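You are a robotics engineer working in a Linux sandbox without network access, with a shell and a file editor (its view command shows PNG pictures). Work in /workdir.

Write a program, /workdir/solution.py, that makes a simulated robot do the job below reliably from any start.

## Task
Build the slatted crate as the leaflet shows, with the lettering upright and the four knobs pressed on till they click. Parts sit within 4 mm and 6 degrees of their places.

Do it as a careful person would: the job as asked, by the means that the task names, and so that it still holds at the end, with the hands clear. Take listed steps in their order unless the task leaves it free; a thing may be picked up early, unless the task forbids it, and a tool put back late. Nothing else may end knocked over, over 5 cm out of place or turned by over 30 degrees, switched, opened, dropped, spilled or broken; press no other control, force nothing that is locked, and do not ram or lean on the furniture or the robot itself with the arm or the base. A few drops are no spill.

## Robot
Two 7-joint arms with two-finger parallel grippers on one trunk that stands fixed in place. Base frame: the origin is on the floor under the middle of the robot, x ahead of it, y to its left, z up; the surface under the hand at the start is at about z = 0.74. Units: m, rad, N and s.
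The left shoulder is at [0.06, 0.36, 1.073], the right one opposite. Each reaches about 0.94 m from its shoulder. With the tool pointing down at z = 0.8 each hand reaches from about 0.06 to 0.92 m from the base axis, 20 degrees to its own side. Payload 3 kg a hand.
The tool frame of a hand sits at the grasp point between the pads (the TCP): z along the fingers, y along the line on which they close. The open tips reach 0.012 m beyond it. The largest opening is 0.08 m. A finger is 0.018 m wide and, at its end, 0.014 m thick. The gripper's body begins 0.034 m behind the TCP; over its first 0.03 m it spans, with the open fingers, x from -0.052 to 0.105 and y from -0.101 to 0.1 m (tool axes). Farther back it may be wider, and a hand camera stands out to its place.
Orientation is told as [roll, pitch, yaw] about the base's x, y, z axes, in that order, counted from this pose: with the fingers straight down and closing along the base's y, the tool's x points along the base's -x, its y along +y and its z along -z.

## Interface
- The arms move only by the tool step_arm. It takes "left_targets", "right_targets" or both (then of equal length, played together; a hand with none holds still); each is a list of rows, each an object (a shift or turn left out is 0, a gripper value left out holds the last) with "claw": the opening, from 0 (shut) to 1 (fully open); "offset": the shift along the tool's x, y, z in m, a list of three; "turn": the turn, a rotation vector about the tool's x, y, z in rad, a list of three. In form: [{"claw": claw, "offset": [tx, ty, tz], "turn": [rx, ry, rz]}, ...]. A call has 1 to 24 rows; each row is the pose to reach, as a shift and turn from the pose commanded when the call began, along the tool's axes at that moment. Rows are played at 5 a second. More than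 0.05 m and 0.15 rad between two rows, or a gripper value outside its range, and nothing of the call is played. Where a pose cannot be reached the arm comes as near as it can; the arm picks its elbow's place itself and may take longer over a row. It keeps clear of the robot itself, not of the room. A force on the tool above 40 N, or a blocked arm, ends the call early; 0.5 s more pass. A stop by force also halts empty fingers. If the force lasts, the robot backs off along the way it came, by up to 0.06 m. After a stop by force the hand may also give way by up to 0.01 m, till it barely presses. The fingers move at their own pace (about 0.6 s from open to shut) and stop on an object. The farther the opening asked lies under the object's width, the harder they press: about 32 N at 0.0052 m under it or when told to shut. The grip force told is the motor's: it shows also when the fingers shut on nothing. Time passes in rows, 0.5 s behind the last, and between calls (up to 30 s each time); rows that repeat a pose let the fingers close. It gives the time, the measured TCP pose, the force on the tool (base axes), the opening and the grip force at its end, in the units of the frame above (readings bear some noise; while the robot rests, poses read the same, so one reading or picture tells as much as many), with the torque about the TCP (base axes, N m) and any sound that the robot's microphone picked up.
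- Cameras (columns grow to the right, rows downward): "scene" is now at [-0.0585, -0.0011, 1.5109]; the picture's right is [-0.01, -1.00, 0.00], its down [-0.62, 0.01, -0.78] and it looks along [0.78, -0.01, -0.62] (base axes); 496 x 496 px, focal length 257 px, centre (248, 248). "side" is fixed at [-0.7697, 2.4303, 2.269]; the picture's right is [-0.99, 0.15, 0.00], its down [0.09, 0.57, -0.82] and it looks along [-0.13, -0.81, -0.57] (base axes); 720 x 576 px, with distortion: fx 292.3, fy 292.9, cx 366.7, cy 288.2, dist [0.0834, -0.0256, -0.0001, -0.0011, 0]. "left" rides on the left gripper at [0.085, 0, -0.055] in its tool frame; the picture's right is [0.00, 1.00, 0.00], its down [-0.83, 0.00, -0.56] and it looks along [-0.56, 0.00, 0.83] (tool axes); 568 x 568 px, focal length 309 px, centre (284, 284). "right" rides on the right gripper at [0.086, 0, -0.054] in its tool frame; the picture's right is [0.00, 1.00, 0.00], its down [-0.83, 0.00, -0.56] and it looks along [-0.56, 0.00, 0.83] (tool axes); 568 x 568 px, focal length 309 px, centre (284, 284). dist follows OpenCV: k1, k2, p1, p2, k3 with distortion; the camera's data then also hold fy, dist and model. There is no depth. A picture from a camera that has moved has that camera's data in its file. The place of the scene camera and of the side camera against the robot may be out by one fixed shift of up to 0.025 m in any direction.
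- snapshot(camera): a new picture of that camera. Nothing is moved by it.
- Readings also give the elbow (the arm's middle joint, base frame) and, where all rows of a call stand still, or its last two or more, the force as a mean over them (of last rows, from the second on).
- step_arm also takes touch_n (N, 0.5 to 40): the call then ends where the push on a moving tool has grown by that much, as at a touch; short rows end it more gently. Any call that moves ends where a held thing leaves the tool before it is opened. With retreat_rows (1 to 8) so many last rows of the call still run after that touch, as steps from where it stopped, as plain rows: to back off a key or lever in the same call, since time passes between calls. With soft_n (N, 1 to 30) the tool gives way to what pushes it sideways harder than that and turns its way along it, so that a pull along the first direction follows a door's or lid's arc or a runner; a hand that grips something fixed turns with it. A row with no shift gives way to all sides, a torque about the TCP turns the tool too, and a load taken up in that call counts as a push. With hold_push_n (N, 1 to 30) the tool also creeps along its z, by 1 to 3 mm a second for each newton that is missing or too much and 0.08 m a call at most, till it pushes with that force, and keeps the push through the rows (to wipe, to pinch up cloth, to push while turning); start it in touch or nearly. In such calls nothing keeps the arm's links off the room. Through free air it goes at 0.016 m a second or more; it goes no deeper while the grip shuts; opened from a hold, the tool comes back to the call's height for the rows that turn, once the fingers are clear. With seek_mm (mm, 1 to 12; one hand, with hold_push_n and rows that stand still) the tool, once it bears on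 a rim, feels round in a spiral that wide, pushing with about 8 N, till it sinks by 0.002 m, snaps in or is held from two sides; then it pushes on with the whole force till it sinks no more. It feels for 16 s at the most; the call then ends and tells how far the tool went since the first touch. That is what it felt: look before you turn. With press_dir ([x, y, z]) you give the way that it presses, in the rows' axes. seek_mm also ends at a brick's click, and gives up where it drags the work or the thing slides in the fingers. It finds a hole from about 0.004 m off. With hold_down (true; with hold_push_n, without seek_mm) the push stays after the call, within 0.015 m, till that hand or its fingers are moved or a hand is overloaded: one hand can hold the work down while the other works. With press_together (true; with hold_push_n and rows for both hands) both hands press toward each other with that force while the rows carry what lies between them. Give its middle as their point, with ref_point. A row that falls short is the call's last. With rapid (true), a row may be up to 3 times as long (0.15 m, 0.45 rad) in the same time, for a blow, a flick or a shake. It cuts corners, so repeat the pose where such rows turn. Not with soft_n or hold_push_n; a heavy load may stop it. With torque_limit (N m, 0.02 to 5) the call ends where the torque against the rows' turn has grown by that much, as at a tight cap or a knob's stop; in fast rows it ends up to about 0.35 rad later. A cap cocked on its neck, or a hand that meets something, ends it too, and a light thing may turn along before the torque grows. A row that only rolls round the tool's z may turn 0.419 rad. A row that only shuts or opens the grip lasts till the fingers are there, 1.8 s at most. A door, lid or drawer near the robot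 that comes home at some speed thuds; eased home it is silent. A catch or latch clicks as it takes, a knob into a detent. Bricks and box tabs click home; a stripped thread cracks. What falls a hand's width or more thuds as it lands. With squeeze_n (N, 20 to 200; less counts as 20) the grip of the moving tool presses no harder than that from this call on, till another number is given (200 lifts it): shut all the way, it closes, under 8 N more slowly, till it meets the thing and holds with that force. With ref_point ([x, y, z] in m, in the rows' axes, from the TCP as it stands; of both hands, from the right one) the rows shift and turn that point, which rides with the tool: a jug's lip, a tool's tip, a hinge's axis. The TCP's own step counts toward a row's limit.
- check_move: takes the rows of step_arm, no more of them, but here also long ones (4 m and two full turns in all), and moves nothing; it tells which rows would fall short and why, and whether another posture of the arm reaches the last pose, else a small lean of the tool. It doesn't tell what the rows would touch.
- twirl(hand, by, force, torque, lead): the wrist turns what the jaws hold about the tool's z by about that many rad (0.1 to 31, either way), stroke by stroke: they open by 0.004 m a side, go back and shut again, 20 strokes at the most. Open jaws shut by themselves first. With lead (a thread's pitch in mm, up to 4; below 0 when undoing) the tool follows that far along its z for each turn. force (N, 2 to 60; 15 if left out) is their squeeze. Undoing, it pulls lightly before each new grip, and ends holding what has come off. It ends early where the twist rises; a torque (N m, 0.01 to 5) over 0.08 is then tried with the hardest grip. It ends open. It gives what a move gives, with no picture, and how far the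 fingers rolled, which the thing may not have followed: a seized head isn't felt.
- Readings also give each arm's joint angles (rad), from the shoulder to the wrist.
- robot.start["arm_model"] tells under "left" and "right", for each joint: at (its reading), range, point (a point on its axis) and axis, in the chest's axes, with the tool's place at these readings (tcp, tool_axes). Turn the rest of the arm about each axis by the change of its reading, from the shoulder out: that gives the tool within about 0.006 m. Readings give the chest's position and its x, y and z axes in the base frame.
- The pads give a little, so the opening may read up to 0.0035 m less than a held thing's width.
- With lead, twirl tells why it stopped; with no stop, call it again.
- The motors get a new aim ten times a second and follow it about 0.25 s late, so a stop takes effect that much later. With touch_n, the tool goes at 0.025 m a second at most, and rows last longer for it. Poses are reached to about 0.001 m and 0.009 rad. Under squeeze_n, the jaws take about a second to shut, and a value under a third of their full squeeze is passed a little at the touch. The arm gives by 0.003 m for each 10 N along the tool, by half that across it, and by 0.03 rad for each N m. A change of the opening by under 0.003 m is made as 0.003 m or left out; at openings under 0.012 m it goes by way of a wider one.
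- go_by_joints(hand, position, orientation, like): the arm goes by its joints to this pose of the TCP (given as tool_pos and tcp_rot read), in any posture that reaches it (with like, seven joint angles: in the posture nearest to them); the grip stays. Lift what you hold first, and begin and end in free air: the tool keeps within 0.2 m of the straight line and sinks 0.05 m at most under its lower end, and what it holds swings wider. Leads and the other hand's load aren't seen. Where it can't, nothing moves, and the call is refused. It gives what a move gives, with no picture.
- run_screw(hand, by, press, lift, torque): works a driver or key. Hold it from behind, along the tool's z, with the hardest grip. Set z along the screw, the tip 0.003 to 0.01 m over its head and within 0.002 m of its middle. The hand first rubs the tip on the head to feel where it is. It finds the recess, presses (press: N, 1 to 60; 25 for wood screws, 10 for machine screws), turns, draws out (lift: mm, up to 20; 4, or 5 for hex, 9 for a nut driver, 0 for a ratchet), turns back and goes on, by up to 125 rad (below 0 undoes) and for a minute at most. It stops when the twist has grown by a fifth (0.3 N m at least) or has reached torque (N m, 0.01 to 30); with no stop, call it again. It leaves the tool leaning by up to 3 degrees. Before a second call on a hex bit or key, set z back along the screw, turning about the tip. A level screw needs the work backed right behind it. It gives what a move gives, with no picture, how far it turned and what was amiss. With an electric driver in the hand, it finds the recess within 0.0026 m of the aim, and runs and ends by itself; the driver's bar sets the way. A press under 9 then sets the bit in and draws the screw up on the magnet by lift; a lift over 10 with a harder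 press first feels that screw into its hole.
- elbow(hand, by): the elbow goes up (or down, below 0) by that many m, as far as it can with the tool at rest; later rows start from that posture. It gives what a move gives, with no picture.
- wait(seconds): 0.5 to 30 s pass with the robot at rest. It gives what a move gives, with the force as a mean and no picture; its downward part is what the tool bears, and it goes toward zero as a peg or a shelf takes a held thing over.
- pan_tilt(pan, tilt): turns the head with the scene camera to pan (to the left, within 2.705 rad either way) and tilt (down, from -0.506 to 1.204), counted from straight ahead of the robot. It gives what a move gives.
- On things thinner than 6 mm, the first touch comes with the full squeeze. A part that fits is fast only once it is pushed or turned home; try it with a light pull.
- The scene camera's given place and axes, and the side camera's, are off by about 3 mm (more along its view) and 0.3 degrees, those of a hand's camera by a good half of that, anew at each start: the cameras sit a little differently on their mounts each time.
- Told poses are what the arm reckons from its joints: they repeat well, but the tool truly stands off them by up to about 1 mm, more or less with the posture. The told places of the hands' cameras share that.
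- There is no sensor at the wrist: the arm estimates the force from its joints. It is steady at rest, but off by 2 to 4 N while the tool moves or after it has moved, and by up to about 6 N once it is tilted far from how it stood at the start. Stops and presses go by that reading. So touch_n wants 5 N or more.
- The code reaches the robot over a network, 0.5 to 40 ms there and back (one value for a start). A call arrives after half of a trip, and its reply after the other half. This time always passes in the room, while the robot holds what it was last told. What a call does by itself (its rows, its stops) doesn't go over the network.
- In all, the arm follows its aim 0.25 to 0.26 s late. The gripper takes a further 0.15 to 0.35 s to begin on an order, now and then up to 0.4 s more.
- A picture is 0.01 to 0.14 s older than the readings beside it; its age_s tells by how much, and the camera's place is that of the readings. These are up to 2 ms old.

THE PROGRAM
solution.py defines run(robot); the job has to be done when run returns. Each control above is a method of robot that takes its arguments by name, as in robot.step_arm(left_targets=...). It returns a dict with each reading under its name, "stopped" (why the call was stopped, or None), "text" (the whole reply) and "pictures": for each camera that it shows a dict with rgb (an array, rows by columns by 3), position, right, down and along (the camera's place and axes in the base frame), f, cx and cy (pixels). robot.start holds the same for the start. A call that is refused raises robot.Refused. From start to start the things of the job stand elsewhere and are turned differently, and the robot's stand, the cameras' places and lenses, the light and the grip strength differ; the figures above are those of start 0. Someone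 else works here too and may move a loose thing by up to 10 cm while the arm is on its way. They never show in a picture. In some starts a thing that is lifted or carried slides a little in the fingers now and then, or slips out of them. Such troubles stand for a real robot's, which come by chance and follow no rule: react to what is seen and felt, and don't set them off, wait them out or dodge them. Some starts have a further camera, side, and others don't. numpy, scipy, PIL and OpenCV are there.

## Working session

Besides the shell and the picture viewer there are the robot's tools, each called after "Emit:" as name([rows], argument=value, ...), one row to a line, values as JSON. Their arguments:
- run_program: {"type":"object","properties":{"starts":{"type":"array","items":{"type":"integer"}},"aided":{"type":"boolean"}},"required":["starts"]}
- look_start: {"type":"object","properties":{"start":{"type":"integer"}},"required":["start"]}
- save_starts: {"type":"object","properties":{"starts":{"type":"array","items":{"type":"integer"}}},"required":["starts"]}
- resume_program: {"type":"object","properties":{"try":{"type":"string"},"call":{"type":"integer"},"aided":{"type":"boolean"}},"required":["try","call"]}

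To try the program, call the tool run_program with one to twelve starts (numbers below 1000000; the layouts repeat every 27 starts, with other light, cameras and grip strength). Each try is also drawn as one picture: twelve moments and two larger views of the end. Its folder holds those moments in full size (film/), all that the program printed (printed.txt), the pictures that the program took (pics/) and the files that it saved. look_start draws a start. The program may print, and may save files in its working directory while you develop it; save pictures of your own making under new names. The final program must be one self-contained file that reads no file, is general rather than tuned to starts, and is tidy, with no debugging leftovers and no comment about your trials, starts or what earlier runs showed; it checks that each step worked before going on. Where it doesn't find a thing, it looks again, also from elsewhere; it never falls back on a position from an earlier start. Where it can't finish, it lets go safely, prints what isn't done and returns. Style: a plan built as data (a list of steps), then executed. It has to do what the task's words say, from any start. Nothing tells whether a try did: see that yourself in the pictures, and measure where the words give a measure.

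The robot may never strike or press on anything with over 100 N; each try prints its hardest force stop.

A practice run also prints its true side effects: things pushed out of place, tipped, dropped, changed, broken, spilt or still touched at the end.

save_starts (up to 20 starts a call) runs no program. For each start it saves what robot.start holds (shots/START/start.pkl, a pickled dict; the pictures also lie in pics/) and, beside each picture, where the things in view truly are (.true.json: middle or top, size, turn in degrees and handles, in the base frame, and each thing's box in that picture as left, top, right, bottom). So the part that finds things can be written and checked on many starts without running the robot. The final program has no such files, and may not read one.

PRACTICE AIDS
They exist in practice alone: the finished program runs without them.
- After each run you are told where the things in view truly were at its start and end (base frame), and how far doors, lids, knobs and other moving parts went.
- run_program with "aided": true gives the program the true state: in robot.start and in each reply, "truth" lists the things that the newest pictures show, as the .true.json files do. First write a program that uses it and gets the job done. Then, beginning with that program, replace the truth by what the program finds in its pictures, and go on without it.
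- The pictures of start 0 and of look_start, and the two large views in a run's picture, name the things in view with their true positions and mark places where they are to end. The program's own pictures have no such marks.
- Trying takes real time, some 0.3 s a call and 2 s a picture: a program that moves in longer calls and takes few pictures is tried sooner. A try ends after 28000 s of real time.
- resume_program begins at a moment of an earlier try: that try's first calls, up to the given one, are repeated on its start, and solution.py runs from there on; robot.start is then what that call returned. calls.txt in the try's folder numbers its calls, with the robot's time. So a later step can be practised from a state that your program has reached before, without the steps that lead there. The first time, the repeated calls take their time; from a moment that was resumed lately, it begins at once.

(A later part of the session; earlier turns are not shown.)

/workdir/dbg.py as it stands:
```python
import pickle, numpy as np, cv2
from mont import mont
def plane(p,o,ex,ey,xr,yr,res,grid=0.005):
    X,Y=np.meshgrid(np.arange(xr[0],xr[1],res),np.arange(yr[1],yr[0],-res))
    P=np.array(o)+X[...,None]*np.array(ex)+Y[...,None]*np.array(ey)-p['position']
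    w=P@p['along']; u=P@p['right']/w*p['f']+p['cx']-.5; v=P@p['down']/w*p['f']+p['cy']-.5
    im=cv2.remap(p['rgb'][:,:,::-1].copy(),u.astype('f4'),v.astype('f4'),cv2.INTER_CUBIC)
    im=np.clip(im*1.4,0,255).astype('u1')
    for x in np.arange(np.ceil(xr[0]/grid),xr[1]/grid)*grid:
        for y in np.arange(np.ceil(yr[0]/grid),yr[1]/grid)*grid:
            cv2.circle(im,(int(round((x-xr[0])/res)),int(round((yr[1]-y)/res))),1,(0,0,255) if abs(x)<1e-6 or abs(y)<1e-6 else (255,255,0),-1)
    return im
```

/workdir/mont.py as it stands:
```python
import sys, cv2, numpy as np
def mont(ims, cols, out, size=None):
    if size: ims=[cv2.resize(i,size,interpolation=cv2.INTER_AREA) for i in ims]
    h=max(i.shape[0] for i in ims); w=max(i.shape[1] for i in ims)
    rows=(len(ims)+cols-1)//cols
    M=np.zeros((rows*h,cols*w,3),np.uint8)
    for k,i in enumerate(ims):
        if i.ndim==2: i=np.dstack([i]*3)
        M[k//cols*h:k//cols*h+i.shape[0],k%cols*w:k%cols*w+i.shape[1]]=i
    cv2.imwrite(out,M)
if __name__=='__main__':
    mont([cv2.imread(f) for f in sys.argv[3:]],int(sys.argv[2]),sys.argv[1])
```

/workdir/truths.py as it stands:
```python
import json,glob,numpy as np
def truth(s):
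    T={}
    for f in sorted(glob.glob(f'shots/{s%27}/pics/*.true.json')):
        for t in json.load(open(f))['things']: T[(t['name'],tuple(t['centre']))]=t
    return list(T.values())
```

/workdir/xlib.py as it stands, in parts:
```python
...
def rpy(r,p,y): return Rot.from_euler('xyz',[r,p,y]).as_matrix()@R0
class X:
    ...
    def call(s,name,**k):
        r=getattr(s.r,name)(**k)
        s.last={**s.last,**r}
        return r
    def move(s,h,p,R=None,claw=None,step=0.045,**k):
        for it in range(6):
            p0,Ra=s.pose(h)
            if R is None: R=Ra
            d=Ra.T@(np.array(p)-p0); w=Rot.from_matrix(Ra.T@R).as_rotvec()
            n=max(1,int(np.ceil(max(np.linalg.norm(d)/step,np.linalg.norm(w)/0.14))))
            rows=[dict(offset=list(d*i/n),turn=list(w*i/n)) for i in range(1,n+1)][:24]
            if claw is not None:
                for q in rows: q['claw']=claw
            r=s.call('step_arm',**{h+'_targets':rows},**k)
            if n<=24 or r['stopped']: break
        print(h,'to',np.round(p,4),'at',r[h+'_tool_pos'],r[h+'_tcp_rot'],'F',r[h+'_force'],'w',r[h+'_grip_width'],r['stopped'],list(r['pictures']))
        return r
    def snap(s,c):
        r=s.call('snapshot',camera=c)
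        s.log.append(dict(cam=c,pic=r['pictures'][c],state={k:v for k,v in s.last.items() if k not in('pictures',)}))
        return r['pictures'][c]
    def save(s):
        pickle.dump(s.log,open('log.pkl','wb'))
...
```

Emit:
run_program(starts=[24], aided=true)

```text
start 24: the program ran to its end; ended at 31 s after 25 calls; force stops 0; side effects: none; picture: runs/009_start24/film.png
truly, at the start (base frame, m): slatted crate floor middle [0.664, 0.049, 0.752], turned 94.0 degrees; corner post middle [0.796, -0.166, 0.81], turned -90.0 degrees; corner post middle [0.796, -0.232, 0.81], turned -90.0 degrees; corner post middle [0.796, -0.298, 0.81], turned -90.0 degrees; corner post middle [0.796, -0.364, 0.81], turned -90.0 degrees; long plain slat middle [0.579, 0.391, 0.766], turned -83.0 degrees; long plain slat middle [0.616, 0.396, 0.766], turned -83.0 degrees; long green slat middle [0.654, 0.401, 0.766], turned -83.0 degrees; long green slat middle [0.692, 0.405, 0.766], turned -83.0 degrees; short plain slat middle [0.756, 0.402, 0.766], turned -97.0 degrees; short plain slat middle [0.794, 0.397, 0.766], turned -97.0 degrees; short green slat middle [0.832, 0.392, 0.766], turned -97.0 degrees; short green slat middle [0.869, 0.387, 0.766], turned -97.0 degrees; carrying bar middle [0.623, -0.249, 0.746], turned -84.0 degrees; carrying bar middle [0.938, -0.446, 0.746], turned 80.0 degrees; post knob middle [0.861, -0.214, 0.75], turned -27.0 degrees
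truly, at the end (base frame, m): slatted crate floor middle [0.664, 0.049, 0.752], turned 94.0 degrees; corner post middle [0.806, -0.173, 0.81], turned -105.0 degrees; corner post middle [0.789, -0.237, 0.81], turned -105.0 degrees; corner post middle [0.773, -0.301, 0.81], turned -104.0 degrees; corner post middle [0.755, -0.364, 0.81], turned -106.0 degrees; long plain slat middle [0.579, 0.391, 0.766], turned -83.0 degrees; long plain slat middle [0.616, 0.396, 0.766], turned -83.0 degrees; long green slat middle [0.654, 0.401, 0.766], turned -83.0 degrees; long green slat middle [0.692, 0.405, 0.766], turned -83.0 degrees; short plain slat middle [0.756, 0.402, 0.766], turned -97.0 degrees; short plain slat middle [0.794, 0.397, 0.766], turned -97.0 degrees; short green slat middle [0.832, 0.392, 0.766], turned -97.0 degrees; short green slat middle [0.869, 0.387, 0.766], turned -97.0 degrees; carrying bar middle [0.623, -0.249, 0.746], turned -84.0 degrees; carrying bar middle [0.903, -0.447, 0.746], turned 77.0 degrees; post knob middle [0.861, -0.214, 0.75], turned -27.0 degrees
1] [1.5, -3.0, 3.0] None []
[([0.906, -0.446, 0.746], 77.0, 0)] [-0.185, 1.225, 0.04, 1.227, -0.316, -0.065, -2.901]
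rel [0.8905, -0.459, 0.7671] [1.6, -2.3, 4.6] None []
[([0.906, -0.446, 0.746], 77.0, 0)] [-0.185, 1.223, 0.042, 1.229, -0.318, -0.066, -2.901]
rel [0.8806, -0.4584, 0.7667] [0.1, -0.9, 5.9] None []
[([0.898, -0.445, 0.753], 77.0, 43)] [-0.176, 1.194, 0.021, 1.292, -0.319, -0.101, -2.883]
rel [0.8625, -0.4598, 0.7549] [6.7, -3.8, 4.1] None []
[([0.903, -0.447, 0.746], 77.0, 0)] [-0.161, 1.173, -0.016, 1.375, -0.323, -0.176, -2.857]
rel [0.8594, -0.4603, 0.8507] [-1.2, -3.4, -1.3] None []
[([0.903, -0.447, 0.746], 77.0, 0)] [-0.202, 0.93, 0.033, 1.546, -0.387, -0.094, -2.831]
.
.
.
.
.
.
.
.
.
.
.
.
.
.
.
.
.
.
.
.
.
.
.
.
.
.
.
.
.
.
.
.
.
.
.
.
.
.
.
.
.
.
.
.
.
.
.
.
.
.
.
.
.
.
.
.
.
.
.
.
.
.
.
.
.
.
.
.
.
.
.
.
.
.
.
.
.
.
.
.
.
.
.
.
.
.
.
.
.
.
.
.
.
.
.
.
.
.
.
.
.
.
.
.
.
.
.
.
.
.
.
.
.
.
.
.
.
.
.
.
.
.
.
.
.
.
.
.
.
.
.
.
.
.
.
.
.
.
.
.
.
.
.
.
.
.
.
.
.
.
.
.
.
.
.
.
.
.
.
.
.
.
.
.
.
.
.
.
.
.
.
.
.
.
.
.
.
.
.
.
.
.
.
.
.
.
.
.
.
.
.
.
.
.
.
.
.
.
.
.
.
.
.
.
.
.
.
.
.
.
.
.
.
.
.
.
.
.
.
.
.
.
.
.
.
.
.
.
.
.
.
.
.
.
.
.
.
.
.
.
.
.
.
.
.
.
.
.
.
.
.
.
.
.
.
.
.
.
.
.
.
.
.
.
.
.
.
.
.
.
.
.
.
.
.
.
.
.
.
.
.
.
.
.
.
.
.
.
.
.
.
.
.
.
.
.
.
.
.
.
.
.
.
.
.
.
.
.
.
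.
.
.
.
.
.
.
.
.
.
.
.
.
.
.
.
.
.
.
.
.
.
.
.
.
.
.
.
.
.
.
.
.
.
.
.
.
.
.
.
.
.
.
.
.
.
.
.
.
.
.
.
.
.
.
.
.
.
.
.
.
.
.
.
.
.
.
.
.
.
.
.
.
.
.
.
.
.
.
.
.
.
.
.
.
.
.
.
.
.
.
.
.
.
.
.
.
.
.
.
.
.
.
.
.
.
.
.
.
.
.
.
.
.
.
.
.
.
.
.
.
.
.
.
.
.
.
.
.
.
.
.
.
.
.
.
.
.
.
.
.
.
.
.
.
.
.
.
.
.
.
.
.
.
.
.
.
.
.
.
.
.
.
.
.
.
.
.
.
.
.
.
.
.
.
.
.
.
.
.
.
.
.
.
.
.
.
.
.
.
.
.
.
.
.
.
.
.
.
.
.
.
.
.
.
.
.
.
.
.
.
.
.
.
.
.
.
.
.
.
.
.
.
.
.
.
.
.
.
.
.
.
.
.
.
.
.
.
.
.
.
.
.
.
.
.
.
.
.
.
.
.
.
.
.
.
.
.
.
.
.
.
.
.
.
.
.
.
.
.
.
.
.
.
.
.
.
.
.
.
.
.
.
.
.
.
.
.
.
.
.
.
.
.
.
.
.
.
.
.
.
.
.
.
.
.
.
.
.
.
.
.
.
.
.
.
.
.
.
.
.
.
.
.
.
.
.
.
.
.
.
.
.
.
.
.
.
.
.
.
.
.
.
.
.
.
.
.
.
.
.
.
.
.
.
.
.
.
.
.
.
.
.
.
.
.
.
.
.
.
.
.
.
.
.
.
.
.
.
.
.
.
.
.
.
.
.
.
.
.
.
.
.
.
.
.
.
.
.
.
.
.
.
.
.
.
.
.
.
.
.
.
.
.
.
.
.
.
.
.
.
.
.
.
.
.
.
.
.
.
.
.
.
.
.
.
.
.
.
.
.
.
.
.
.
.
.
.
.
.
.
.
.
.
.
.
.
.
.
.
.
.
.
.
.
.
.
.
.
.
.
.
.
.
.
.
.
.
.
.
.
.
.
.
.
.
.
.
.
.
.
.
.
.
.
.
.
.
.
.
.
.
.
.
.
.
.
.
.
.
.
.
.
.
.
.
.
.
.
.
.
.
.
.
.
.
.
.
.
.
.
.
.
.
.
.
.
.
.
.
.
.
.
.
.
.
.
.
.
.
.
.
.
.
.
.
.
.
.
.
.
.
.
.
.
.
.
.
.
.
.
.
.
.
.
.
.
.
.
.
.
.
.
.
.
.
.
.
.
.
.
```

```bash
cd /workdir; grep -v '^\.$' runs/009_start24/printed.txt | cut -c1-200
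```

```text
right to [ 0.6  -0.45  1.  ] at [0.6009, -0.4485, 0.9994] [0.005, 0.005, 1.506] F [0.0, -0.8, -1.4] w 0.0 None []
right to [ 0.7  -0.45  1.  ] at [0.6994, -0.4518, 1.0018] [-0.005, 0.206, 3.035] F [0.0, -0.5, -1.4] w 0.0 None []
right to [ 0.9  -0.46  0.95] at [0.8996, -0.4591, 0.9493] [0.002, 0.592, 3.041] F [-0.1, -1.5, -1.4] w 0.0 None []
right to [ 0.93 -0.46  0.8 ] at [0.9316, -0.4602, 0.8011] [0.002, 0.754, 3.047] F [-0.5, -2.4, -1.5] w 0.0 None []
[([0.938, -0.446, 0.746], 80.0, 0)] [-0.206, 1.304, 0.126, 0.974, -0.304, 0.119, -2.981]
right to [ 0.936 -0.46   0.78 ] at [0.936, -0.4602, 0.7791] [0.0, 0.754, 3.045] F [-1.3, -2.7, -1.2] w 0.0 None []
[([0.938, -0.446, 0.746], 80.0, 0)] [-0.202, 1.405, 0.14, 0.845, -0.3, 0.15, -3.0]
rel [0.9396, -0.4598, 0.7795] [-1.3, -2.5, -1.3] None []
[([0.938, -0.446, 0.746], 80.0, 0)] [-0.199, 1.431, 0.147, 0.794, -0.297, 0.173, -3.011]
rel [0.9439, -0.4601, 0.7783] [-1.3, -3.6, -1.5] None []
[([0.938, -0.446, 0.746], 80.0, 0)] [-0.195, 1.475, 0.161, 0.712, -0.29, 0.213, -3.03]
rel [0.9478, -0.4597, 0.779] [-1.6, -2.5, -1.8] None []
[([0.938, -0.446, 0.746], 80.0, 0)] [-0.187, 1.525, 0.175, 0.616, -0.278, 0.258, -3.053]
rel [0.95, -0.4594, 0.7789] [-0.4, -2.8, -2.7] None []
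[([0.938, -0.446, 0.746], 80.0, 0)] [-0.155, 1.635, 0.159, 0.41, -0.209, 0.351, -3.1]
rel [0.9501, -0.4601, 0.7799] [-0.2, -2.8, -1.7] None ['right hand out of reach, approached as far as the arm can: row 1 (row 1: the arm is stretched; short by 0.004 m and 0.0 rad)']
[([0.938, -0.446, 0.746], 80.0, 0)] [-0.157, 1.63, 0.159, 0.417, -0.209, 0.346, -3.098]
rel [0.9307, -0.4596, 0.7802] [-0.6, -3.3, -1.5] None []
[([0.938, -0.446, 0.746], 80.0, 0)] [-0.194, 1.361, 0.11, 0.92, -0.286, 0.113, -2.981]
rel [0.93, -0.4599, 0.767] [-1.0, -1.7, -0.4] stopped in row 8 (right hand): the force on the tool changed by as much as was asked; the commanded pose now lies on the row's line, as far along as the t
[([0.938, -0.446, 0.746], 80.0, 0)] [-0.194, 1.403, 0.115, 0.876, -0.288, 0.117, -2.985]
rel [0.9301, -0.4599, 0.767] [-1.0, -1.7, 1.4] None []
[([0.938, -0.446, 0.746], 80.0, 0)] [-0.194, 1.405, 0.115, 0.874, -0.288, 0.115, -2.985]
rel [0.9204, -0.4601, 0.7672] [1.2, -2.9, 1.0] None []
[([0.932, -0.446, 0.746], 79.0, 0)] [-0.195, 1.349, 0.094, 0.984, -0.297, 0.061, -2.96]
rel [0.9104, -0.4596, 0.767] [1.0, -2.3, 0.9] None []
[([0.925, -0.446, 0.746], 77.0, 0)] [-0.192, 1.3, 0.075, 1.077, -0.305, 0.014, -2.936]
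rel [0.9104, -0.4596, 0.767] [0.4, -2.4, 2.4] None []
[([0.925, -0.446, 0.746], 77.0, 0)] [-0.192, 1.302, 0.075, 1.075, -0.305, 0.014, -2.936]
rel [0.9009, -0.4598, 0.7671] [2.7, -3.0, 3.1] None []
[([0.916, -0.447, 0.746], 77.0, 0)] [-0.19, 1.262, 0.059, 1.152, -0.311, -0.023, -2.918]
rel [0.8908, -0.4588, 0.7671] [1.5, -3.0, 3.0] None []
[([0.906, -0.446, 0.746], 77.0, 0)] [-0.185, 1.225, 0.04, 1.227, -0.316, -0.065, -2.901]
rel [0.8905, -0.459, 0.7671] [1.6, -2.3, 4.6] None []
[([0.906, -0.446, 0.746], 77.0, 0)] [-0.185, 1.223, 0.042, 1.229, -0.318, -0.066, -2.901]
rel [0.8806, -0.4584, 0.7667] [0.1, -0.9, 5.9] None []
[([0.898, -0.445, 0.753], 77.0, 43)] [-0.176, 1.194, 0.021, 1.292, -0.319, -0.101, -2.883]
rel [0.8625, -0.4598, 0.7549] [6.7, -3.8, 4.1] None []
[([0.903, -0.447, 0.746], 77.0, 0)] [-0.161, 1.173, -0.016, 1.375, -0.323, -0.176, -2.857]
rel [0.8594, -0.4603, 0.8507] [-1.2, -3.4, -1.3] None []
[([0.903, -0.447, 0.746], 77.0, 0)] [-0.202, 0.93, 0.033, 1.546, -0.387, -0.094, -2.831]
```

```bash
cd /workdir; sed "s/        print(h,'to'/        if r['stopped']: print(h,'to'/; s/        print(h,'grip'.*//" xlib.py | cat - /dev/fd/3 3<<'E' > solution.py
def run(robot):
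    x=X(robot)
    for h,s in(('left',1),('right',-1)):
        x.move(h,[0.5,s*0.40,1.05],rpy(0,0,0))
    for h,s in(('left',1),('right',-1)):
        for p,r in (([0.58,s*0.33,1.05],(0,-0.12,0)),([0.73,s*0.50,1.04],(0,0,-s*1.57)),([0.70,s*0.22,1.0],(0,0,-s*1.57)),([0.58,s*0.08,0.96],(0,0,-s*0.2))):
            x.move(h,p,rpy(*r)); x.call('wait',seconds=0.5); x.snap(h)
        x.move(h,[0.5,s*0.40,1.05],rpy(0,0,0))
    x.save()
E
python3 - <<'E'
import pickle,numpy as np,cv2
from truths import *
np.set_printoptions(precision=2,suppress=True,linewidth=200)
def col(p,P):
    P=np.array(P)-p['position'];w=P@p['along'];u=int(P@p['right']/w*p['f']+p['cx']);v=int(P@p['down']/w*p['f']+p['cy'])
    if not(3<u<565 and 3<v<360): return None
    return p['rgb'][v-1:v+2,u-1:u+2].reshape(-1,3).mean(0)
out={}
for s in range(29):
    d=pickle.load(open(f'shots/{s}/start.pkl','rb'))
    for h in('left','right'):
        p=d['pictures'][h]; im=p['rgb'].astype(float)+4
        l=np.log(im); m=(l[...,0]-l[...,1]>0.3)&(abs(l[...,1]-l[...,2])<0.25); tb=np.median(im[m],0)
        wh=np.median(im[545:565,100:460].reshape(-1,3),0)
        f=lambda c:[np.log(c[0]/c[1]),np.log(c[1]/c[2]),np.log(c[1])]
        out.setdefault('table',[]).append(f(tb)); out.setdefault('white',[]).append(f(wh)); out.setdefault('table/white',[]).append(f(tb/wh))
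        for t in truth(s):
            if 'post'==t['name'][-4:]: continue
            c=col(p,t['centre'][:2]+[t['foot_top_z'][1]-(0.005 if 'slat'==t['name'][-4:] else 0)])
            if c is not None: out.setdefault(t['name'],[]).append(f((c+4)/tb)+f(c+4))
for k,v in out.items(): v=np.array(v); print(k,len(v),np.percentile(v,5,0),np.median(v,0),np.percentile(v,95,0))
E
```

```text
table 58 [ 0.34 -0.07  3.81] [0.39 0.   4.13] [0.45 0.08 4.38]
white 58 [-0.09 -0.13  4.93] [-0.04 -0.07  5.14] [ 0.01 -0.01  5.31]
table/white 58 [ 0.4   0.04 -1.29] [ 0.43  0.07 -0.99] [ 0.46  0.1  -0.79]
slatted crate floor 47 [-0.3   0.18  0.59  0.08  0.17  4.67] [-0.26  0.22  0.76  0.13  0.23  4.92] [-0.22  0.26  0.96  0.2   0.29  5.16]
long plain slat 56 [-0.31  0.16  0.45  0.08  0.16  4.47] [-0.27  0.21  0.8   0.13  0.22  4.99] [-0.23  0.25  0.93  0.21  0.29  5.15]
long green slat 56 [-0.9   0.13 -0.11 -0.51  0.11  4.06] [-0.82  0.16  0.29 -0.4   0.17  4.5 ] [-0.5   0.18  0.42 -0.04  0.25  4.65]
short plain slat 28 [-0.32  0.17  0.12  0.06  0.15  4.39] [-0.28  0.19  0.67  0.12  0.2   4.86] [-0.24  0.25  0.85  0.21  0.3   5.08]
short green slat 6 [-0.87  0.13 -0.14 -0.48  0.13  4.09] [-0.82  0.16  0.04 -0.43  0.17  4.22] [-0.62  0.17  0.16 -0.23  0.18  4.31]
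post knob 27 [-0.91  0.13  0.23 -0.57  0.12  4.1 ] [-0.86  0.18  0.37 -0.49  0.17  4.38] [-0.81  0.2   0.51 -0.4   0.22  4.64]
carrying bar 55 [-0.21  0.16 -0.02  0.13  0.12  3.97] [-0.17  0.18  0.27  0.2   0.18  4.29] [-0.13  0.21  0.48  0.28  0.25  4.57]
```

Emit:
run_program(starts=[6,8,19,22,23,24], aided=true)

```text
start 6: the program ran to its end; ended at 36 s after 28 calls; force stops 0; side effects: none; picture: runs/010_start6/film.png
truly, at the start (base frame, m): slatted crate floor middle [0.661, 0.058, 0.752], turned -40.0 degrees; corner post middle [0.783, -0.14, 0.81], turned -109.0 degrees; corner post middle [0.762, -0.203, 0.81], turned -109.0 degrees; corner post middle [0.74, -0.266, 0.81], turned -109.0 degrees; corner post middle [0.719, -0.328, 0.81], turned -109.0 degrees; long plain slat middle [0.565, 0.376, 0.766], turned -76.0 degrees; long plain slat middle [0.602, 0.385, 0.766], turned -76.0 degrees; long green slat middle [0.638, 0.394, 0.766], turned -76.0 degrees; long green slat middle [0.675, 0.403, 0.766], turned -76.0 degrees; short plain slat middle [0.781, 0.378, 0.766], turned -77.0 degrees; short plain slat middle [0.818, 0.387, 0.766], turned -77.0 degrees; short green slat middle [0.855, 0.395, 0.766], turned -77.0 degrees; short green slat middle [0.892, 0.403, 0.766], turned -77.0 degrees; carrying bar middle [0.901, -0.385, 0.746], turned -68.0 degrees; carrying bar middle [0.633, -0.404, 0.746], turned 81.0 degrees; post knob middle [0.643, -0.275, 0.75], turned -82.0 degrees
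truly, at the end (base frame, m): slatted crate floor middle [0.661, 0.058, 0.752], turned -40.0 degrees; corner post middle [0.783, -0.14, 0.81], turned -109.0 degrees; corner post middle [0.762, -0.203, 0.81], turned -109.0 degrees; corner post middle [0.74, -0.266, 0.81], turned -109.0 degrees; corner post middle [0.719, -0.328, 0.81], turned -109.0 degrees; long plain slat middle [0.565, 0.376, 0.766], turned -76.0 degrees; long plain slat middle [0.602, 0.385, 0.766], turned -76.0 degrees; long green slat middle [0.638, 0.394, 0.766], turned -76.0 degrees; long green slat middle [0.675, 0.403, 0.766], turned -76.0 degrees; short plain slat middle [0.781, 0.378, 0.766], turned -77.0 degrees; short plain slat middle [0.818, 0.387, 0.766], turned -77.0 degrees; short green slat middle [0.855, 0.395, 0.766], turned -77.0 degrees; short green slat middle [0.892, 0.403, 0.766], turned -77.0 degrees; carrying bar middle [0.901, -0.385, 0.746], turned -68.0 degrees; carrying bar middle [0.633, -0.404, 0.746], turned 81.0 degrees; post knob middle [0.643, -0.275, 0.75], turned -82.0 degrees

start 8: the program ran to its end; ended at 35 s after 28 calls; force stops 0; side effects: none; picture: runs/010_start8/film.png
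truly, at the start (base frame, m): slatted crate floor middle [0.687, 0.037, 0.752], turned -96.0 degrees; corner post middle [0.765, -0.14, 0.81], turned -92.0 degrees; corner post middle [0.763, -0.206, 0.81], turned -92.0 degrees; corner post middle [0.761, -0.272, 0.81], turned -92.0 degrees; corner post middle [0.759, -0.338, 0.81], turned -92.0 degrees; long plain slat middle [0.578, 0.387, 0.766], turned -78.0 degrees; long plain slat middle [0.616, 0.394, 0.766], turned -78.0 degrees; long green slat middle [0.653, 0.402, 0.766], turned -78.0 degrees; long green slat middle [0.69, 0.41, 0.766], turned -78.0 degrees; short plain slat middle [0.765, 0.355, 0.766], turned -93.0 degrees; short plain slat middle [0.802, 0.353, 0.766], turned -93.0 degrees; short green slat middle [0.84, 0.35, 0.766], turned -93.0 degrees; short green slat middle [0.878, 0.348, 0.766], turned -93.0 degrees; carrying bar middle [0.657, -0.267, 0.746], turned -90.0 degrees; carrying bar middle [0.601, -0.308, 0.746], turned 96.0 degrees; post knob middle [0.549, -0.26, 0.75], turned 107.0 degrees
truly, at the end (base frame, m): slatted crate floor middle [0.687, 0.037, 0.752], turned -96.0 degrees; corner post middle [0.765, -0.14, 0.81], turned -92.0 degrees; corner post middle [0.763, -0.206, 0.81], turned -92.0 degrees; corner post middle [0.761, -0.272, 0.81], turned -92.0 degrees; corner post middle [0.759, -0.338, 0.81], turned -92.0 degrees; long plain slat middle [0.578, 0.387, 0.766], turned -78.0 degrees; long plain slat middle [0.616, 0.394, 0.766], turned -78.0 degrees; long green slat middle [0.653, 0.402, 0.766], turned -78.0 degrees; long green slat middle [0.69, 0.41, 0.766], turned -78.0 degrees; short plain slat middle [0.765, 0.355, 0.766], turned -93.0 degrees; short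 plain slat middle [0.802, 0.353, 0.766], turned -93.0 degrees; short green slat middle [0.84, 0.35, 0.766], turned -93.0 degrees; short green slat middle [0.878, 0.348, 0.766], turned -93.0 degrees; carrying bar middle [0.657, -0.267, 0.746], turned -90.0 degrees; carrying bar middle [0.601, -0.308, 0.746], turned 96.0 degrees; post knob middle [0.549, -0.26, 0.75], turned 107.0 degrees

start 19: the program ran to its end; ended at 36 s after 28 calls; force stops 0; side effects: none; picture: runs/010_start19/film.png
truly, at the start (base frame, m): slatted crate floor middle [0.711, 0.117, 0.752], turned -86.0 degrees; corner post middle [0.795, -0.102, 0.81], turned -91.0 degrees; corner post middle [0.794, -0.168, 0.81], turned -91.0 degrees; corner post middle [0.793, -0.234, 0.81], turned -91.0 degrees; corner post middle [0.792, -0.3, 0.81], turned -91.0 degrees; long plain slat middle [0.579, 0.381, 0.766], turned -85.0 degrees; long plain slat middle [0.617, 0.384, 0.766], turned -85.0 degrees; long green slat middle [0.655, 0.388, 0.766], turned -85.0 degrees; long green slat middle [0.693, 0.391, 0.766], turned -85.0 degrees; short plain slat middle [0.81, 0.435, 0.766], turned -102.0 degrees; short plain slat middle [0.848, 0.428, 0.766], turned -102.0 degrees; short green slat middle [0.885, 0.42, 0.766], turned -102.0 degrees; short green slat middle [0.922, 0.412, 0.766], turned -102.0 degrees; carrying bar middle [0.617, -0.323, 0.746], turned 86.0 degrees; carrying bar middle [0.892, -0.23, 0.746], turned -66.0 degrees; post knob middle [0.618, -0.172, 0.75], turned 147.0 degrees
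truly, at the end (base frame, m): slatted crate floor middle [0.711, 0.117, 0.752], turned -86.0 degrees; corner post middle [0.795, -0.102, 0.81], turned -91.0 degrees; corner post middle [0.794, -0.168, 0.81], turned -91.0 degrees; corner post middle [0.793, -0.234, 0.81], turned -91.0 degrees; corner post middle [0.792, -0.3, 0.81], turned -91.0 degrees; long plain slat middle [0.579, 0.381, 0.766], turned -85.0 degrees; long plain slat middle [0.617, 0.384, 0.766], turned -85.0 degrees; long green slat middle [0.655, 0.388, 0.766], turned -85.0 degrees; long green slat middle [0.693, 0.391, 0.766], turned -85.0 degrees; short plain slat middle [0.81, 0.435, 0.766], turned -102.0 degrees; short plain slat middle [0.848, 0.428, 0.766], turned -102.0 degrees; short green slat middle [0.885, 0.42, 0.766], turned -102.0 degrees; short green slat middle [0.922, 0.412, 0.766], turned -102.0 degrees; carrying bar middle [0.617, -0.323, 0.746], turned 86.0 degrees; carrying bar middle [0.892, -0.23, 0.746], turned -66.0 degrees; post knob middle [0.618, -0.172, 0.75], turned 147.0 degrees

start 22: the program ran to its end; ended at 35 s after 28 calls; force stops 0; side effects: none; picture: runs/010_start22/film.png
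truly, at the start (base frame, m): slatted crate floor middle [0.706, 0.145, 0.752], turned 7.0 degrees; corner post middle [0.767, -0.153, 0.81], turned -89.0 degrees; corner post middle [0.769, -0.219, 0.81], turned -89.0 degrees; corner post middle [0.77, -0.285, 0.81], turned -89.0 degrees; corner post middle [0.772, -0.351, 0.81], turned -89.0 degrees; long plain slat middle [0.623, 0.405, 0.766], turned -104.0 degrees; long plain slat middle [0.66, 0.396, 0.766], turned -104.0 degrees; long green slat middle [0.696, 0.387, 0.766], turned -104.0 degrees; long green slat middle [0.733, 0.377, 0.766], turned -104.0 degrees; short plain slat middle [0.839, 0.364, 0.766], turned -91.0 degrees; short plain slat middle [0.876, 0.364, 0.766], turned -91.0 degrees; short green slat middle [0.914, 0.363, 0.766], turned -91.0 degrees; short green slat middle [0.952, 0.362, 0.766], turned -91.0 degrees; carrying bar middle [0.712, -0.142, 0.746], turned -90.0 degrees; carrying bar middle [0.65, -0.272, 0.746], turned -92.0 degrees; post knob middle [0.766, -0.02, 0.75], turned 44.0 degrees
truly, at the end (base frame, m): slatted crate floor middle [0.706, 0.145, 0.752], turned 7.0 degrees; corner post middle [0.767, -0.153, 0.81], turned -89.0 degrees; corner post middle [0.769, -0.219, 0.81], turned -89.0 degrees; corner post middle [0.77, -0.285, 0.81], turned -89.0 degrees; corner post middle [0.772, -0.351, 0.81], turned -89.0 degrees; long plain slat middle [0.623, 0.405, 0.766], turned -104.0 degrees; long plain slat middle [0.66, 0.396, 0.766], turned -104.0 degrees; long green slat middle [0.696, 0.387, 0.766], turned -104.0 degrees; long green slat middle [0.733, 0.377, 0.766], turned -104.0 degrees; short plain slat middle [0.839, 0.364, 0.766], turned -91.0 degrees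; short plain slat middle [0.876, 0.364, 0.766], turned -91.0 degrees; short green slat middle [0.914, 0.363, 0.766], turned -91.0 degrees; short green slat middle [0.952, 0.362, 0.766], turned -91.0 degrees; carrying bar middle [0.712, -0.142, 0.746], turned -90.0 degrees; carrying bar middle [0.65, -0.272, 0.746], turned -92.0 degrees; post knob middle [0.766, -0.02, 0.75], turned 44.0 degrees

start 23: the program ran to its end; ended at 35 s after 28 calls; force stops 0; side effects: none; picture: runs/010_start23/film.png
truly, at the start (base frame, m): slatted crate floor middle [0.69, 0.186, 0.752], turned -94.0 degrees; corner post middle [0.796, -0.066, 0.81], turned -90.0 degrees; corner post middle [0.796, -0.132, 0.81], turned -90.0 degrees; corner post middle [0.796, -0.198, 0.81], turned -90.0 degrees; corner post middle [0.796, -0.264, 0.81], turned -90.0 degrees; long plain slat middle [0.582, 0.476, 0.766], turned -82.0 degrees; long plain slat middle [0.62, 0.481, 0.766], turned -82.0 degrees; long green slat middle [0.657, 0.486, 0.766], turned -82.0 degrees; long green slat middle [0.695, 0.491, 0.766], turned -82.0 degrees; short plain slat middle [0.826, 0.447, 0.766], turned -96.0 degrees; short plain slat middle [0.863, 0.443, 0.766], turned -96.0 degrees; short green slat middle [0.901, 0.439, 0.766], turned -96.0 degrees; short green slat middle [0.939, 0.435, 0.766], turned -96.0 degrees; carrying bar middle [0.731, -0.225, 0.746], turned -95.0 degrees; carrying bar middle [0.649, -0.327, 0.746], turned 97.0 degrees; post knob middle [0.672, -0.004, 0.75], turned -34.0 degrees
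truly, at the end (base frame, m): slatted crate floor middle [0.69, 0.186, 0.752], turned -94.0 degrees; corner post middle [0.796, -0.066, 0.81], turned -90.0 degrees; corner post middle [0.796, -0.132, 0.81], turned -90.0 degrees; corner post middle [0.796, -0.198, 0.81], turned -90.0 degrees; corner post middle [0.796, -0.264, 0.81], turned -90.0 degrees; long plain slat middle [0.582, 0.476, 0.766], turned -82.0 degrees; long plain slat middle [0.62, 0.481, 0.766], turned -82.0 degrees; long green slat middle [0.657, 0.486, 0.766], turned -82.0 degrees; long green slat middle [0.695, 0.491, 0.766], turned -82.0 degrees; short plain slat middle [0.826, 0.447, 0.766], turned -96.0 degrees; short plain slat middle [0.863, 0.443, 0.766], turned -96.0 degrees; short green slat middle [0.901, 0.439, 0.766], turned -96.0 degrees; short green slat middle [0.939, 0.435, 0.766], turned -96.0 degrees; carrying bar middle [0.731, -0.225, 0.746], turned -95.0 degrees; carrying bar middle [0.649, -0.327, 0.746], turned 97.0 degrees; post knob middle [0.672, -0.004, 0.75], turned -34.0 degrees

start 24: the program ran to its end; ended at 35 s after 28 calls; force stops 0; side effects: none; picture: runs/010_start24/film.png
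truly, at the start (base frame, m): slatted crate floor middle [0.664, 0.049, 0.752], turned 94.0 degrees; corner post middle [0.796, -0.166, 0.81], turned -90.0 degrees; corner post middle [0.796, -0.232, 0.81], turned -90.0 degrees; corner post middle [0.796, -0.298, 0.81], turned -90.0 degrees; corner post middle [0.796, -0.364, 0.81], turned -90.0 degrees; long plain slat middle [0.579, 0.391, 0.766], turned -83.0 degrees; long plain slat middle [0.616, 0.396, 0.766], turned -83.0 degrees; long green slat middle [0.654, 0.401, 0.766], turned -83.0 degrees; long green slat middle [0.692, 0.405, 0.766], turned -83.0 degrees; short plain slat middle [0.756, 0.402, 0.766], turned -97.0 degrees; short plain slat middle [0.794, 0.397, 0.766], turned -97.0 degrees; short green slat middle [0.832, 0.392, 0.766], turned -97.0 degrees; short green slat middle [0.869, 0.387, 0.766], turned -97.0 degrees; carrying bar middle [0.623, -0.249, 0.746], turned -84.0 degrees; carrying bar middle [0.938, -0.446, 0.746], turned 80.0 degrees; post knob middle [0.861, -0.214, 0.75], turned -27.0 degrees
truly, at the end (base frame, m): slatted crate floor middle [0.664, 0.049, 0.752], turned 94.0 degrees; corner post middle [0.796, -0.166, 0.81], turned -90.0 degrees; corner post middle [0.796, -0.232, 0.81], turned -90.0 degrees; corner post middle [0.796, -0.298, 0.81], turned -90.0 degrees; corner post middle [0.796, -0.364, 0.81], turned -90.0 degrees; long plain slat middle [0.579, 0.391, 0.766], turned -83.0 degrees; long plain slat middle [0.616, 0.396, 0.766], turned -83.0 degrees; long green slat middle [0.654, 0.401, 0.766], turned -83.0 degrees; long green slat middle [0.692, 0.405, 0.766], turned -83.0 degrees; short plain slat middle [0.756, 0.402, 0.766], turned -97.0 degrees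; short plain slat middle [0.794, 0.397, 0.766], turned -97.0 degrees; short green slat middle [0.832, 0.392, 0.766], turned -97.0 degrees; short green slat middle [0.869, 0.387, 0.766], turned -97.0 degrees; carrying bar middle [0.623, -0.249, 0.746], turned -84.0 degrees; carrying bar middle [0.938, -0.446, 0.746], turned 80.0 degrees; post knob middle [0.549, -0.181, 0.75], turned -53.0 degrees
```

```bash
cd /workdir; python3 - <<'E'
from dbg import *
L=pickle.load(open('runs/010_start24/log.pkl','rb'))
ims=[l['pic']['rgb'][::-1,::-1,::-1] for l in L]
def feat(im):
    l=np.log(cv2.GaussianBlur(im.astype('f4'),(0,0),1.0)+6)
    rg=l[...,2]-l[...,1]; gb=l[...,1]-l[...,0]
    m=(rg>0.25)&(abs(gb)<0.13)
    gb=gb-np.median(gb[m]); rg=rg-np.median(rg[m]); br=l[...,1]-np.median(l[...,1][m])
    return np.clip(np.dstack([(-rg-0.45)*900,gb*1100,br*250]),0,255).astype('u1')
sel=[ims[i] for i in (0,1,4,5)]
mont(sel+[feat(i) for i in sel],4,'tmp/a.png',(480,480))
E
```

```text
(no output)
```

View /workdir/tmp/a.png

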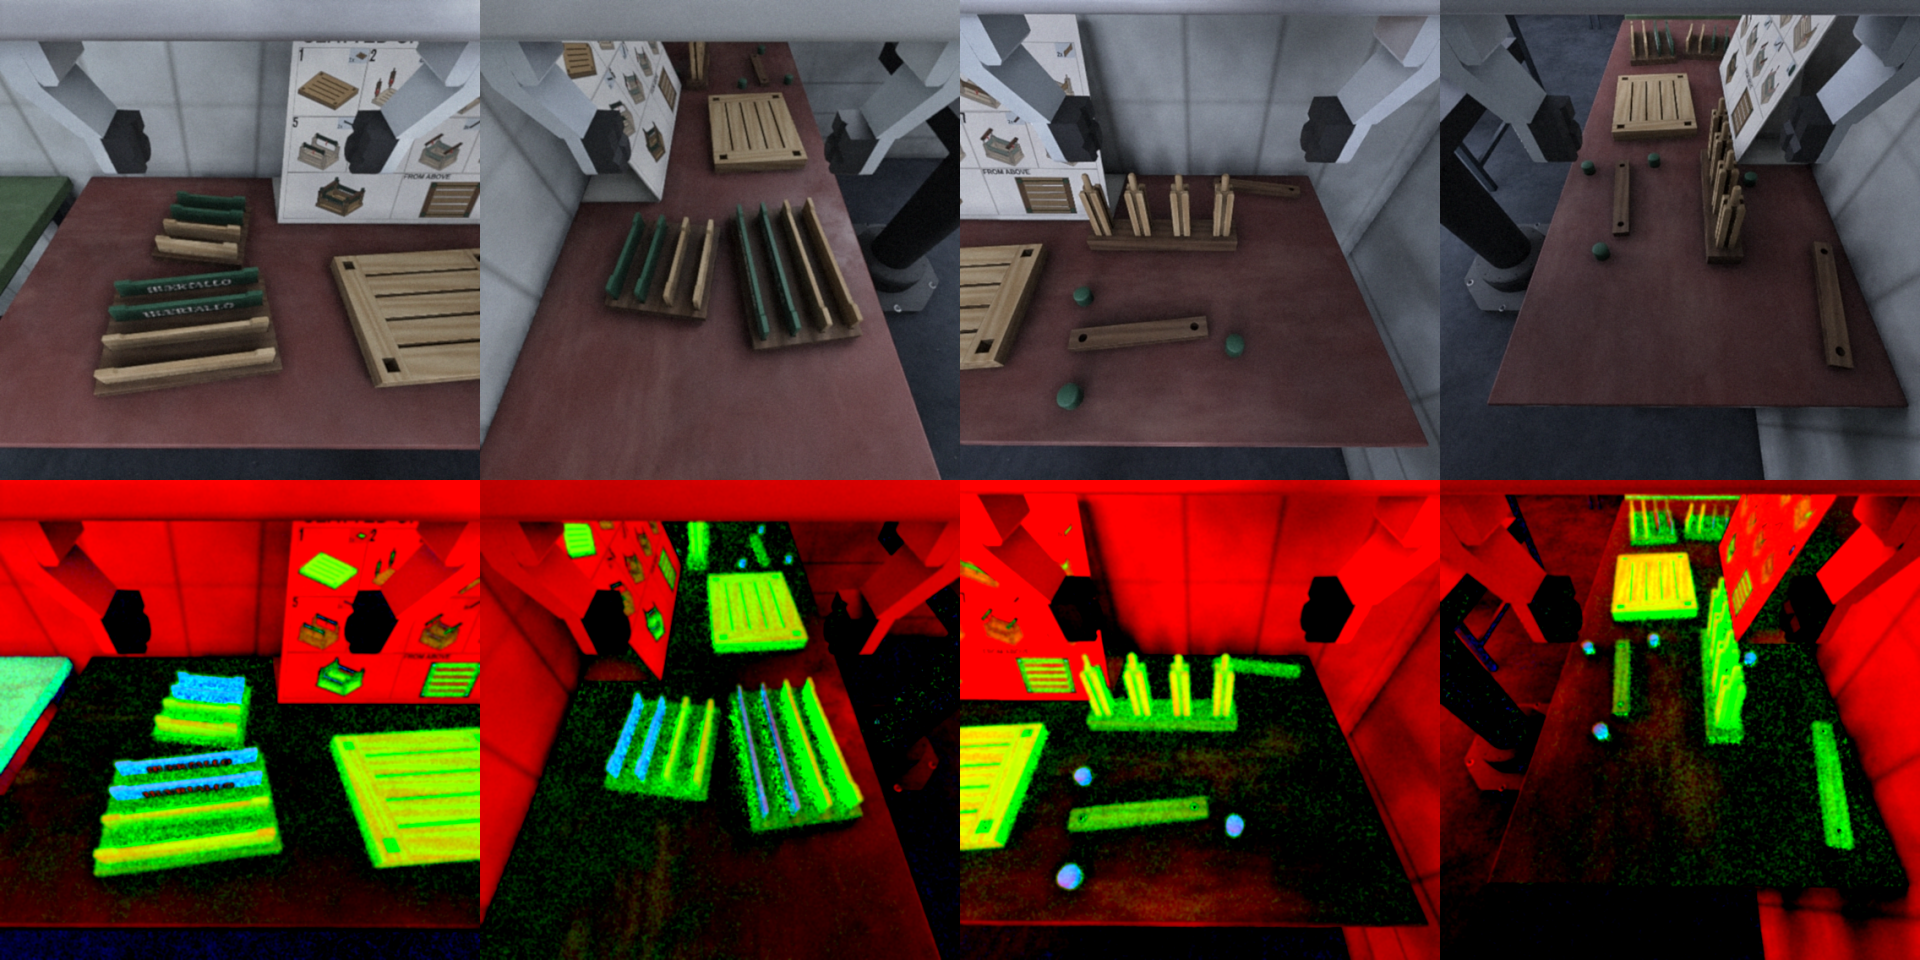

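```bash
mkdir -p /workdir/src; cd /workdir; cat > src/a_geometry.py <<'E'
"""Build the slatted crate: posts, plain slats, green slats, carrying bars, knobs.

Parts are found by colour in the hand cameras' pictures and measured by fitting their edges.
The job is a list of steps (see make_plan); each step is checked by touch and sight.
"""
import itertools
from collections import namedtuple

import cv2
import numpy as np
from scipy.spatial import cKDTree
from scipy.spatial.transform import Rotation

MM = 0.001
DEG = np.pi / 180
TABLE_Z = 0.74
UP = np.array([0.0, 0.0, 1.0])


class Trouble(Exception):
    """A step did not go as it should."""


# ---------------------------------------------------------------- poses

def shift(x=0.0, y=0.0, z=0.0):
    pose = np.eye(4)
    pose[:3, 3] = x, y, z
    return pose


def turn(x=0.0, y=0.0, z=0.0):
    pose = np.eye(4)
    pose[:3, :3] = cv2.Rodrigues(np.array([x, y, z], float))[0]
    return pose


def inv(pose):
    out = np.eye(4)
    out[:3, :3] = pose[:3, :3].T
    out[:3, 3] = -pose[:3, 3] @ pose[:3, :3]
    return out


def apply(pose, points):
    return np.asarray(points) @ pose[:3, :3].T + pose[:3, 3]


def from_twist(twist):
    return shift(*twist[:3]) @ turn(*twist[3:])


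def to_twist(pose):
    return np.r_[pose[:3, 3], Rotation.from_matrix(pose[:3, :3]).as_rotvec()]


def between(a, b, share):
    """The pose that share of the way from a to b."""
    return a @ from_twist(to_twist(inv(a) @ b) * share)


def raised(pose, height):
    return shift(z=height) @ pose


def yaw_of(pose):
    return np.arctan2(pose[1, 0], pose[0, 0])


def wrap(angle):
    return (angle + np.pi) % (2 * np.pi) - np.pi


def norm(vectors):
    return np.linalg.norm(vectors, axis=-1)


def unit(vectors):
    return vectors / np.maximum(norm(vectors), 1e-12)[..., None]


def ramp(value, low, high):
    return np.clip((value - low) / (high - low), 0, 1)


class Frame:
    """A pose, told in the frame that carries it (the base frame if there is none)."""

    def __init__(self, pose, parent=None):
        self.pose, self.parent = pose, parent

    @property
    def world(self):
        return self.pose if self.parent is None else self.parent.world @ self.pose

    def chain(self):
        return [self] + (self.parent.chain() if self.parent else [])

    def attach(self, parent):
        world = self.world
        self.parent, self.pose = parent, world if parent is None else inv(parent.world) @ world


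# ---------------------------------------------------------------- shapes (given in mm)

class Shape:
    """Points along a thing's edges, to match with pictures, and boxes that make up its bulk."""

    def __init__(self, colour, edges, boxes, spacing=3.0):
        self.colour = colour
        self.boxes = np.array(boxes, float).reshape(-1, 3, 2).transpose(0, 2, 1) * MM
        rows = []
        for a, b, normal_a, normal_b in edges:
            count = max(1, int(norm(b - a) / spacing))
            for share in (np.arange(count) + 0.5) / count:
                rows.append([(a + (b - a) * share) * MM, (b - a) / count * MM, normal_a, normal_b])
        self.points, self.steps, self.normal_a, self.normal_b = np.reshape(rows, (-1, 4, 3)).transpose(1, 0, 2)
        self.sharp = (self.normal_a * self.normal_b).sum(1) < np.cos(40 * DEG)
        self.skin = np.vstack([self.box_skin(low, high, 2 * spacing * MM) for low, high in self.boxes])
        self.low, self.high = self.skin.min(0), self.skin.max(0)
        self.middle = (self.low + self.high) / 2
        self.corners = np.array(list(itertools.product(*zip(self.low, self.high))))

    @staticmethod
    def box_skin(low, high, spacing):
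        axes = [np.linspace(a, b, int(np.ceil((b - a) / spacing)) + 1) for a, b in zip(low, high)]
        grid = np.stack(np.meshgrid(*axes), -1).reshape(-1, 3)
        return grid[(np.isclose(grid, low) | np.isclose(grid, high)).any(1)]


def oblong(x0, x1, y0, y1, z):
    return np.array([[x0, y0, z], [x1, y0, z], [x1, y1, z], [x0, y1, z]], float)


def square(half, z, x=0.0, y=0.0):
    return oblong(x - half, x + half, y - half, y + half, z)


def circle(radius, z, x=0.0, sides=20):
    angle = np.arange(sides) * 2 * np.pi / sides
    return np.c_[x + radius * np.cos(angle), radius * np.sin(angle), np.full(sides, float(z))]


def solid(*rings):
    """Edges (ends and the normals of both faces) of the solid through these anticlockwise rings."""
    axis = unit(rings[-1].mean(0) - rings[0].mean(0))
    count = len(rings[0])
    walls = [unit(np.cross(np.roll(a, -1, 0) - a, b - a)) for a, b in zip(rings, rings[1:])]
    faces = [[-axis] * count] + walls + [[axis] * count]
    edges = []
    for level, ring in enumerate(rings):
        for i in range(count):
            edges.append((ring[i], ring[(i + 1) % count], faces[level][i], faces[level + 1][i]))
            if level < len(walls):
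                edges.append((ring[i], rings[level + 1][i], walls[level][i - 1], walls[level][i]))
    return edges


def rim(ring, facing=UP):
    """Edges of a hole in a face; they show whenever that face does."""
    return [(a, b, facing, -facing) for a, b in zip(ring, np.roll(ring, -1, 0))]


def block(x0, x1, y0, y1, z0, z1):
    return solid(oblong(x0, x1, y0, y1, z0), oblong(x0, x1, y0, y1, z1))


CORNERS = [(x, y) for x in (-108, 108) for y in (-73, 73)]
POST_SLOTS = (-99, -33, 33, 99)
SLAT_SLOTS = (-57, -19, 19, 57)


def floor_shape():
    bulk = (-126, 126, -91, 91, 0, 24)
    edges = block(*bulk)
    for x, y in CORNERS:
        edges += rim(square(8.3, 24, x, y))
    for y in (-52.5, -17.5, 17.5, 52.5):
        edges += [(np.array([-90, y + side * 2, 24]), np.array([90, y + side * 2, 24]), UP, np.array([0, -side, 0]))
                  for side in (-1, 1)]
    return Shape('light', edges, [bulk])


def post_shape():
    edges = solid(square(6, -21), square(8, -18), square(8, 0))
    edges += solid(circle(5.5, 89), circle(5.5, 110), circle(3.7, 113))
    boxes = [(-7.5, 7.5, -7.5, 7.5, -21, 0), (-7, 7, -7, 7, 0, 88), (-4.5, 4.5, -4.5, 4.5, 88, 113)]
    for x, y in itertools.product((-8.25, 8.25), repeat=2):
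        edges += solid(square(4.75, 0, x, y), square(4.75, 86, x, y), square(3.55, 89, x, y))
        boxes.append((x - 4.75, x + 4.75, y - 4.75, y + 4.75, 0, 88))
    return Shape('light', edges, boxes)


def slat_shape(colour, half):
    quarter = [(half, 20), (half - 1.2, 22), (half - 19.5, 22), (half - 24, 17)]
    upper = quarter + [(-x, z) for x, z in quarter[::-1]]
    outline = upper + [(-x, -z) for x, z in upper]
    edges = solid(*[np.array([(x, y, z) for x, z in outline], float) for y in (3, -3)])
    return Shape(colour, edges, [(-half, half, -3, 3, -17, 17), (-half, 20 - half, -3, 3, -22, 22),
                                 (half - 20, half, -3, 3, -22, 22)])


def bar_shape():
    bulk = (-90, 90, -13, 13, -6, 6)
    edges = block(*bulk)
    for x, side in itertools.product((-73, 73), (-1, 1)):
        edges += rim(circle(5.9, 6 * side, x), side * UP)
    return Shape('wood', edges, [bulk])


def knob_shape():
    edges = solid(circle(12, -10.5, sides=28), circle(12, 8, sides=28), circle(9.5, 10.5, sides=28))
    return Shape('green', edges, [(-11, 11, -5, 5, -10.5, 10), (-5, 5, -11, 11, -10.5, 10),
                                  (-8.5, 8.5, -8.5, 8.5, -10.5, 10)], spacing=2.0)


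def board_shape(half_x, half_y, height):
    bulk = (-half_x, half_x, -half_y, half_y, 0, height)
    return Shape('wood', block(*bulk), [bulk])


SHAPES = {
    'floor': floor_shape(), 'post': post_shape(), 'bar': bar_shape(), 'knob': knob_shape(),
    'long plain slat': slat_shape('light', 100), 'long green slat': slat_shape('green', 100),
    'short plain slat': slat_shape('light', 65), 'short green slat': slat_shape('green', 65),
    'post rack': board_shape(122, 23, 24), 'long rack': board_shape(108, 72, 14),
    'short rack': board_shape(73, 72, 14),
}


class Body(Frame):
    """A thing of a known shape. Parts in a rack or in the crate have it as their parent."""

    def __init__(self, kind, pose, parent=None):
        super().__init__(pose, parent)
        self.kind = kind

    @property
    def shape(self):
        return SHAPES[self.kind]

    @property
    def middle(self):
        return apply(self.world, self.shape.middle)
E
python3 - <<'E'
from dbg import *
from xlib import rpy
from truths import truth
L=pickle.load(open('runs/003_start0/log.pkl','rb'))
def ray(p,u,v):
    u=568-u;v=568-v
    d=p['along']+p['right']*(u-p['cx'])/p['f']+p['down']*(v-p['cy'])/p['f']; return p['position'],d/np.linalg.norm(d)
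def tri(*rs):
    A=sum(np.eye(3)-np.outer(d,d) for o,d in rs); b=sum((np.eye(3)-np.outer(d,d))@o for o,d in rs); return np.round(np.linalg.solve(A,b),4)
P=lambda i:L[i]['pic']
print('top left',tri(ray(P(1),133,250),ray(P(3),128,673-568)),'top right',tri(ray(P(2),1000-568,249),ray(P(4),1007-568,669-568)))
print('bot left',tri(ray(P(3),132,1093-568),ray(P(5),124,1541-1136)),'bot right',tri(ray(P(4),1008-568,1093-568),ray(P(6),1014-568,1546-1136)))
# mean finger picture over many starts, and per-start spread
ims=[pickle.load(open(f'shots/{s}/start.pkl','rb'))['pictures'][h]['rgb'][:,:,::-1] for s in list(range(29))+[54] for h in('left','right')]
a=cv2.resize(P(1)['rgb'][355:545,0:190,::-1],None,fx=3,fy=3,interpolation=cv2.INTER_CUBIC)
a=np.clip((a/255.)**0.6*280,0,255).astype('u1')
b=cv2.resize(P(1)['rgb'][355:545,378:568,::-1][:,::-1],None,fx=3,fy=3,interpolation=cv2.INTER_CUBIC)
b=np.clip((b/255.)**0.6*280,0,255).astype('u1')
m=np.mean(ims,0); m=(m+m[:,::-1])/2
c=cv2.resize(m[355:545,0:190],None,fx=3,fy=3,interpolation=cv2.INTER_CUBIC).astype('u1')
y=np.radians(-101);ex=(np.cos(y),np.sin(y),0);ey=(-np.sin(y),np.cos(y),0)
d=plane(P(10),(0.634,0.3375,0.754),ex,ey,(-.14,.14),(-.1,.1),0.0005,0.02)
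M=pickle.load(open('runs/004_start0/log.pkl','rb'))
y=np.radians(-89);ex=(np.cos(y),np.sin(y),0);ey=(-np.sin(y),np.cos(y),0)
e=np.vstack([plane(p,(0.7743,-0.251,0.764),ex,ey,(-.14,.14),(-.05,.05),0.0005,0.02) for p in(P(12),M[12]['pic'])])
y=np.radians(-85);ex=(np.cos(y),np.sin(y),0);ey=(-np.sin(y),np.cos(y),0)
f=plane(P(9),(0.8162,0.3905,0.754),ex,ey,(-.14,.14),(-.1,.1),0.0005,0.02)
mont([a,b,c,d,e,f],3,'tmp/a.png'); im=cv2.imread('tmp/a.png'); cv2.imwrite('tmp/a.png',im[:975])
E
```

```text
top left [0.9493 0.2602 1.0258] top right [ 0.9494 -0.1599  1.0253]
bot left [0.8441 0.2601 0.7432] bot right [ 0.8471 -0.163   0.7383]
```

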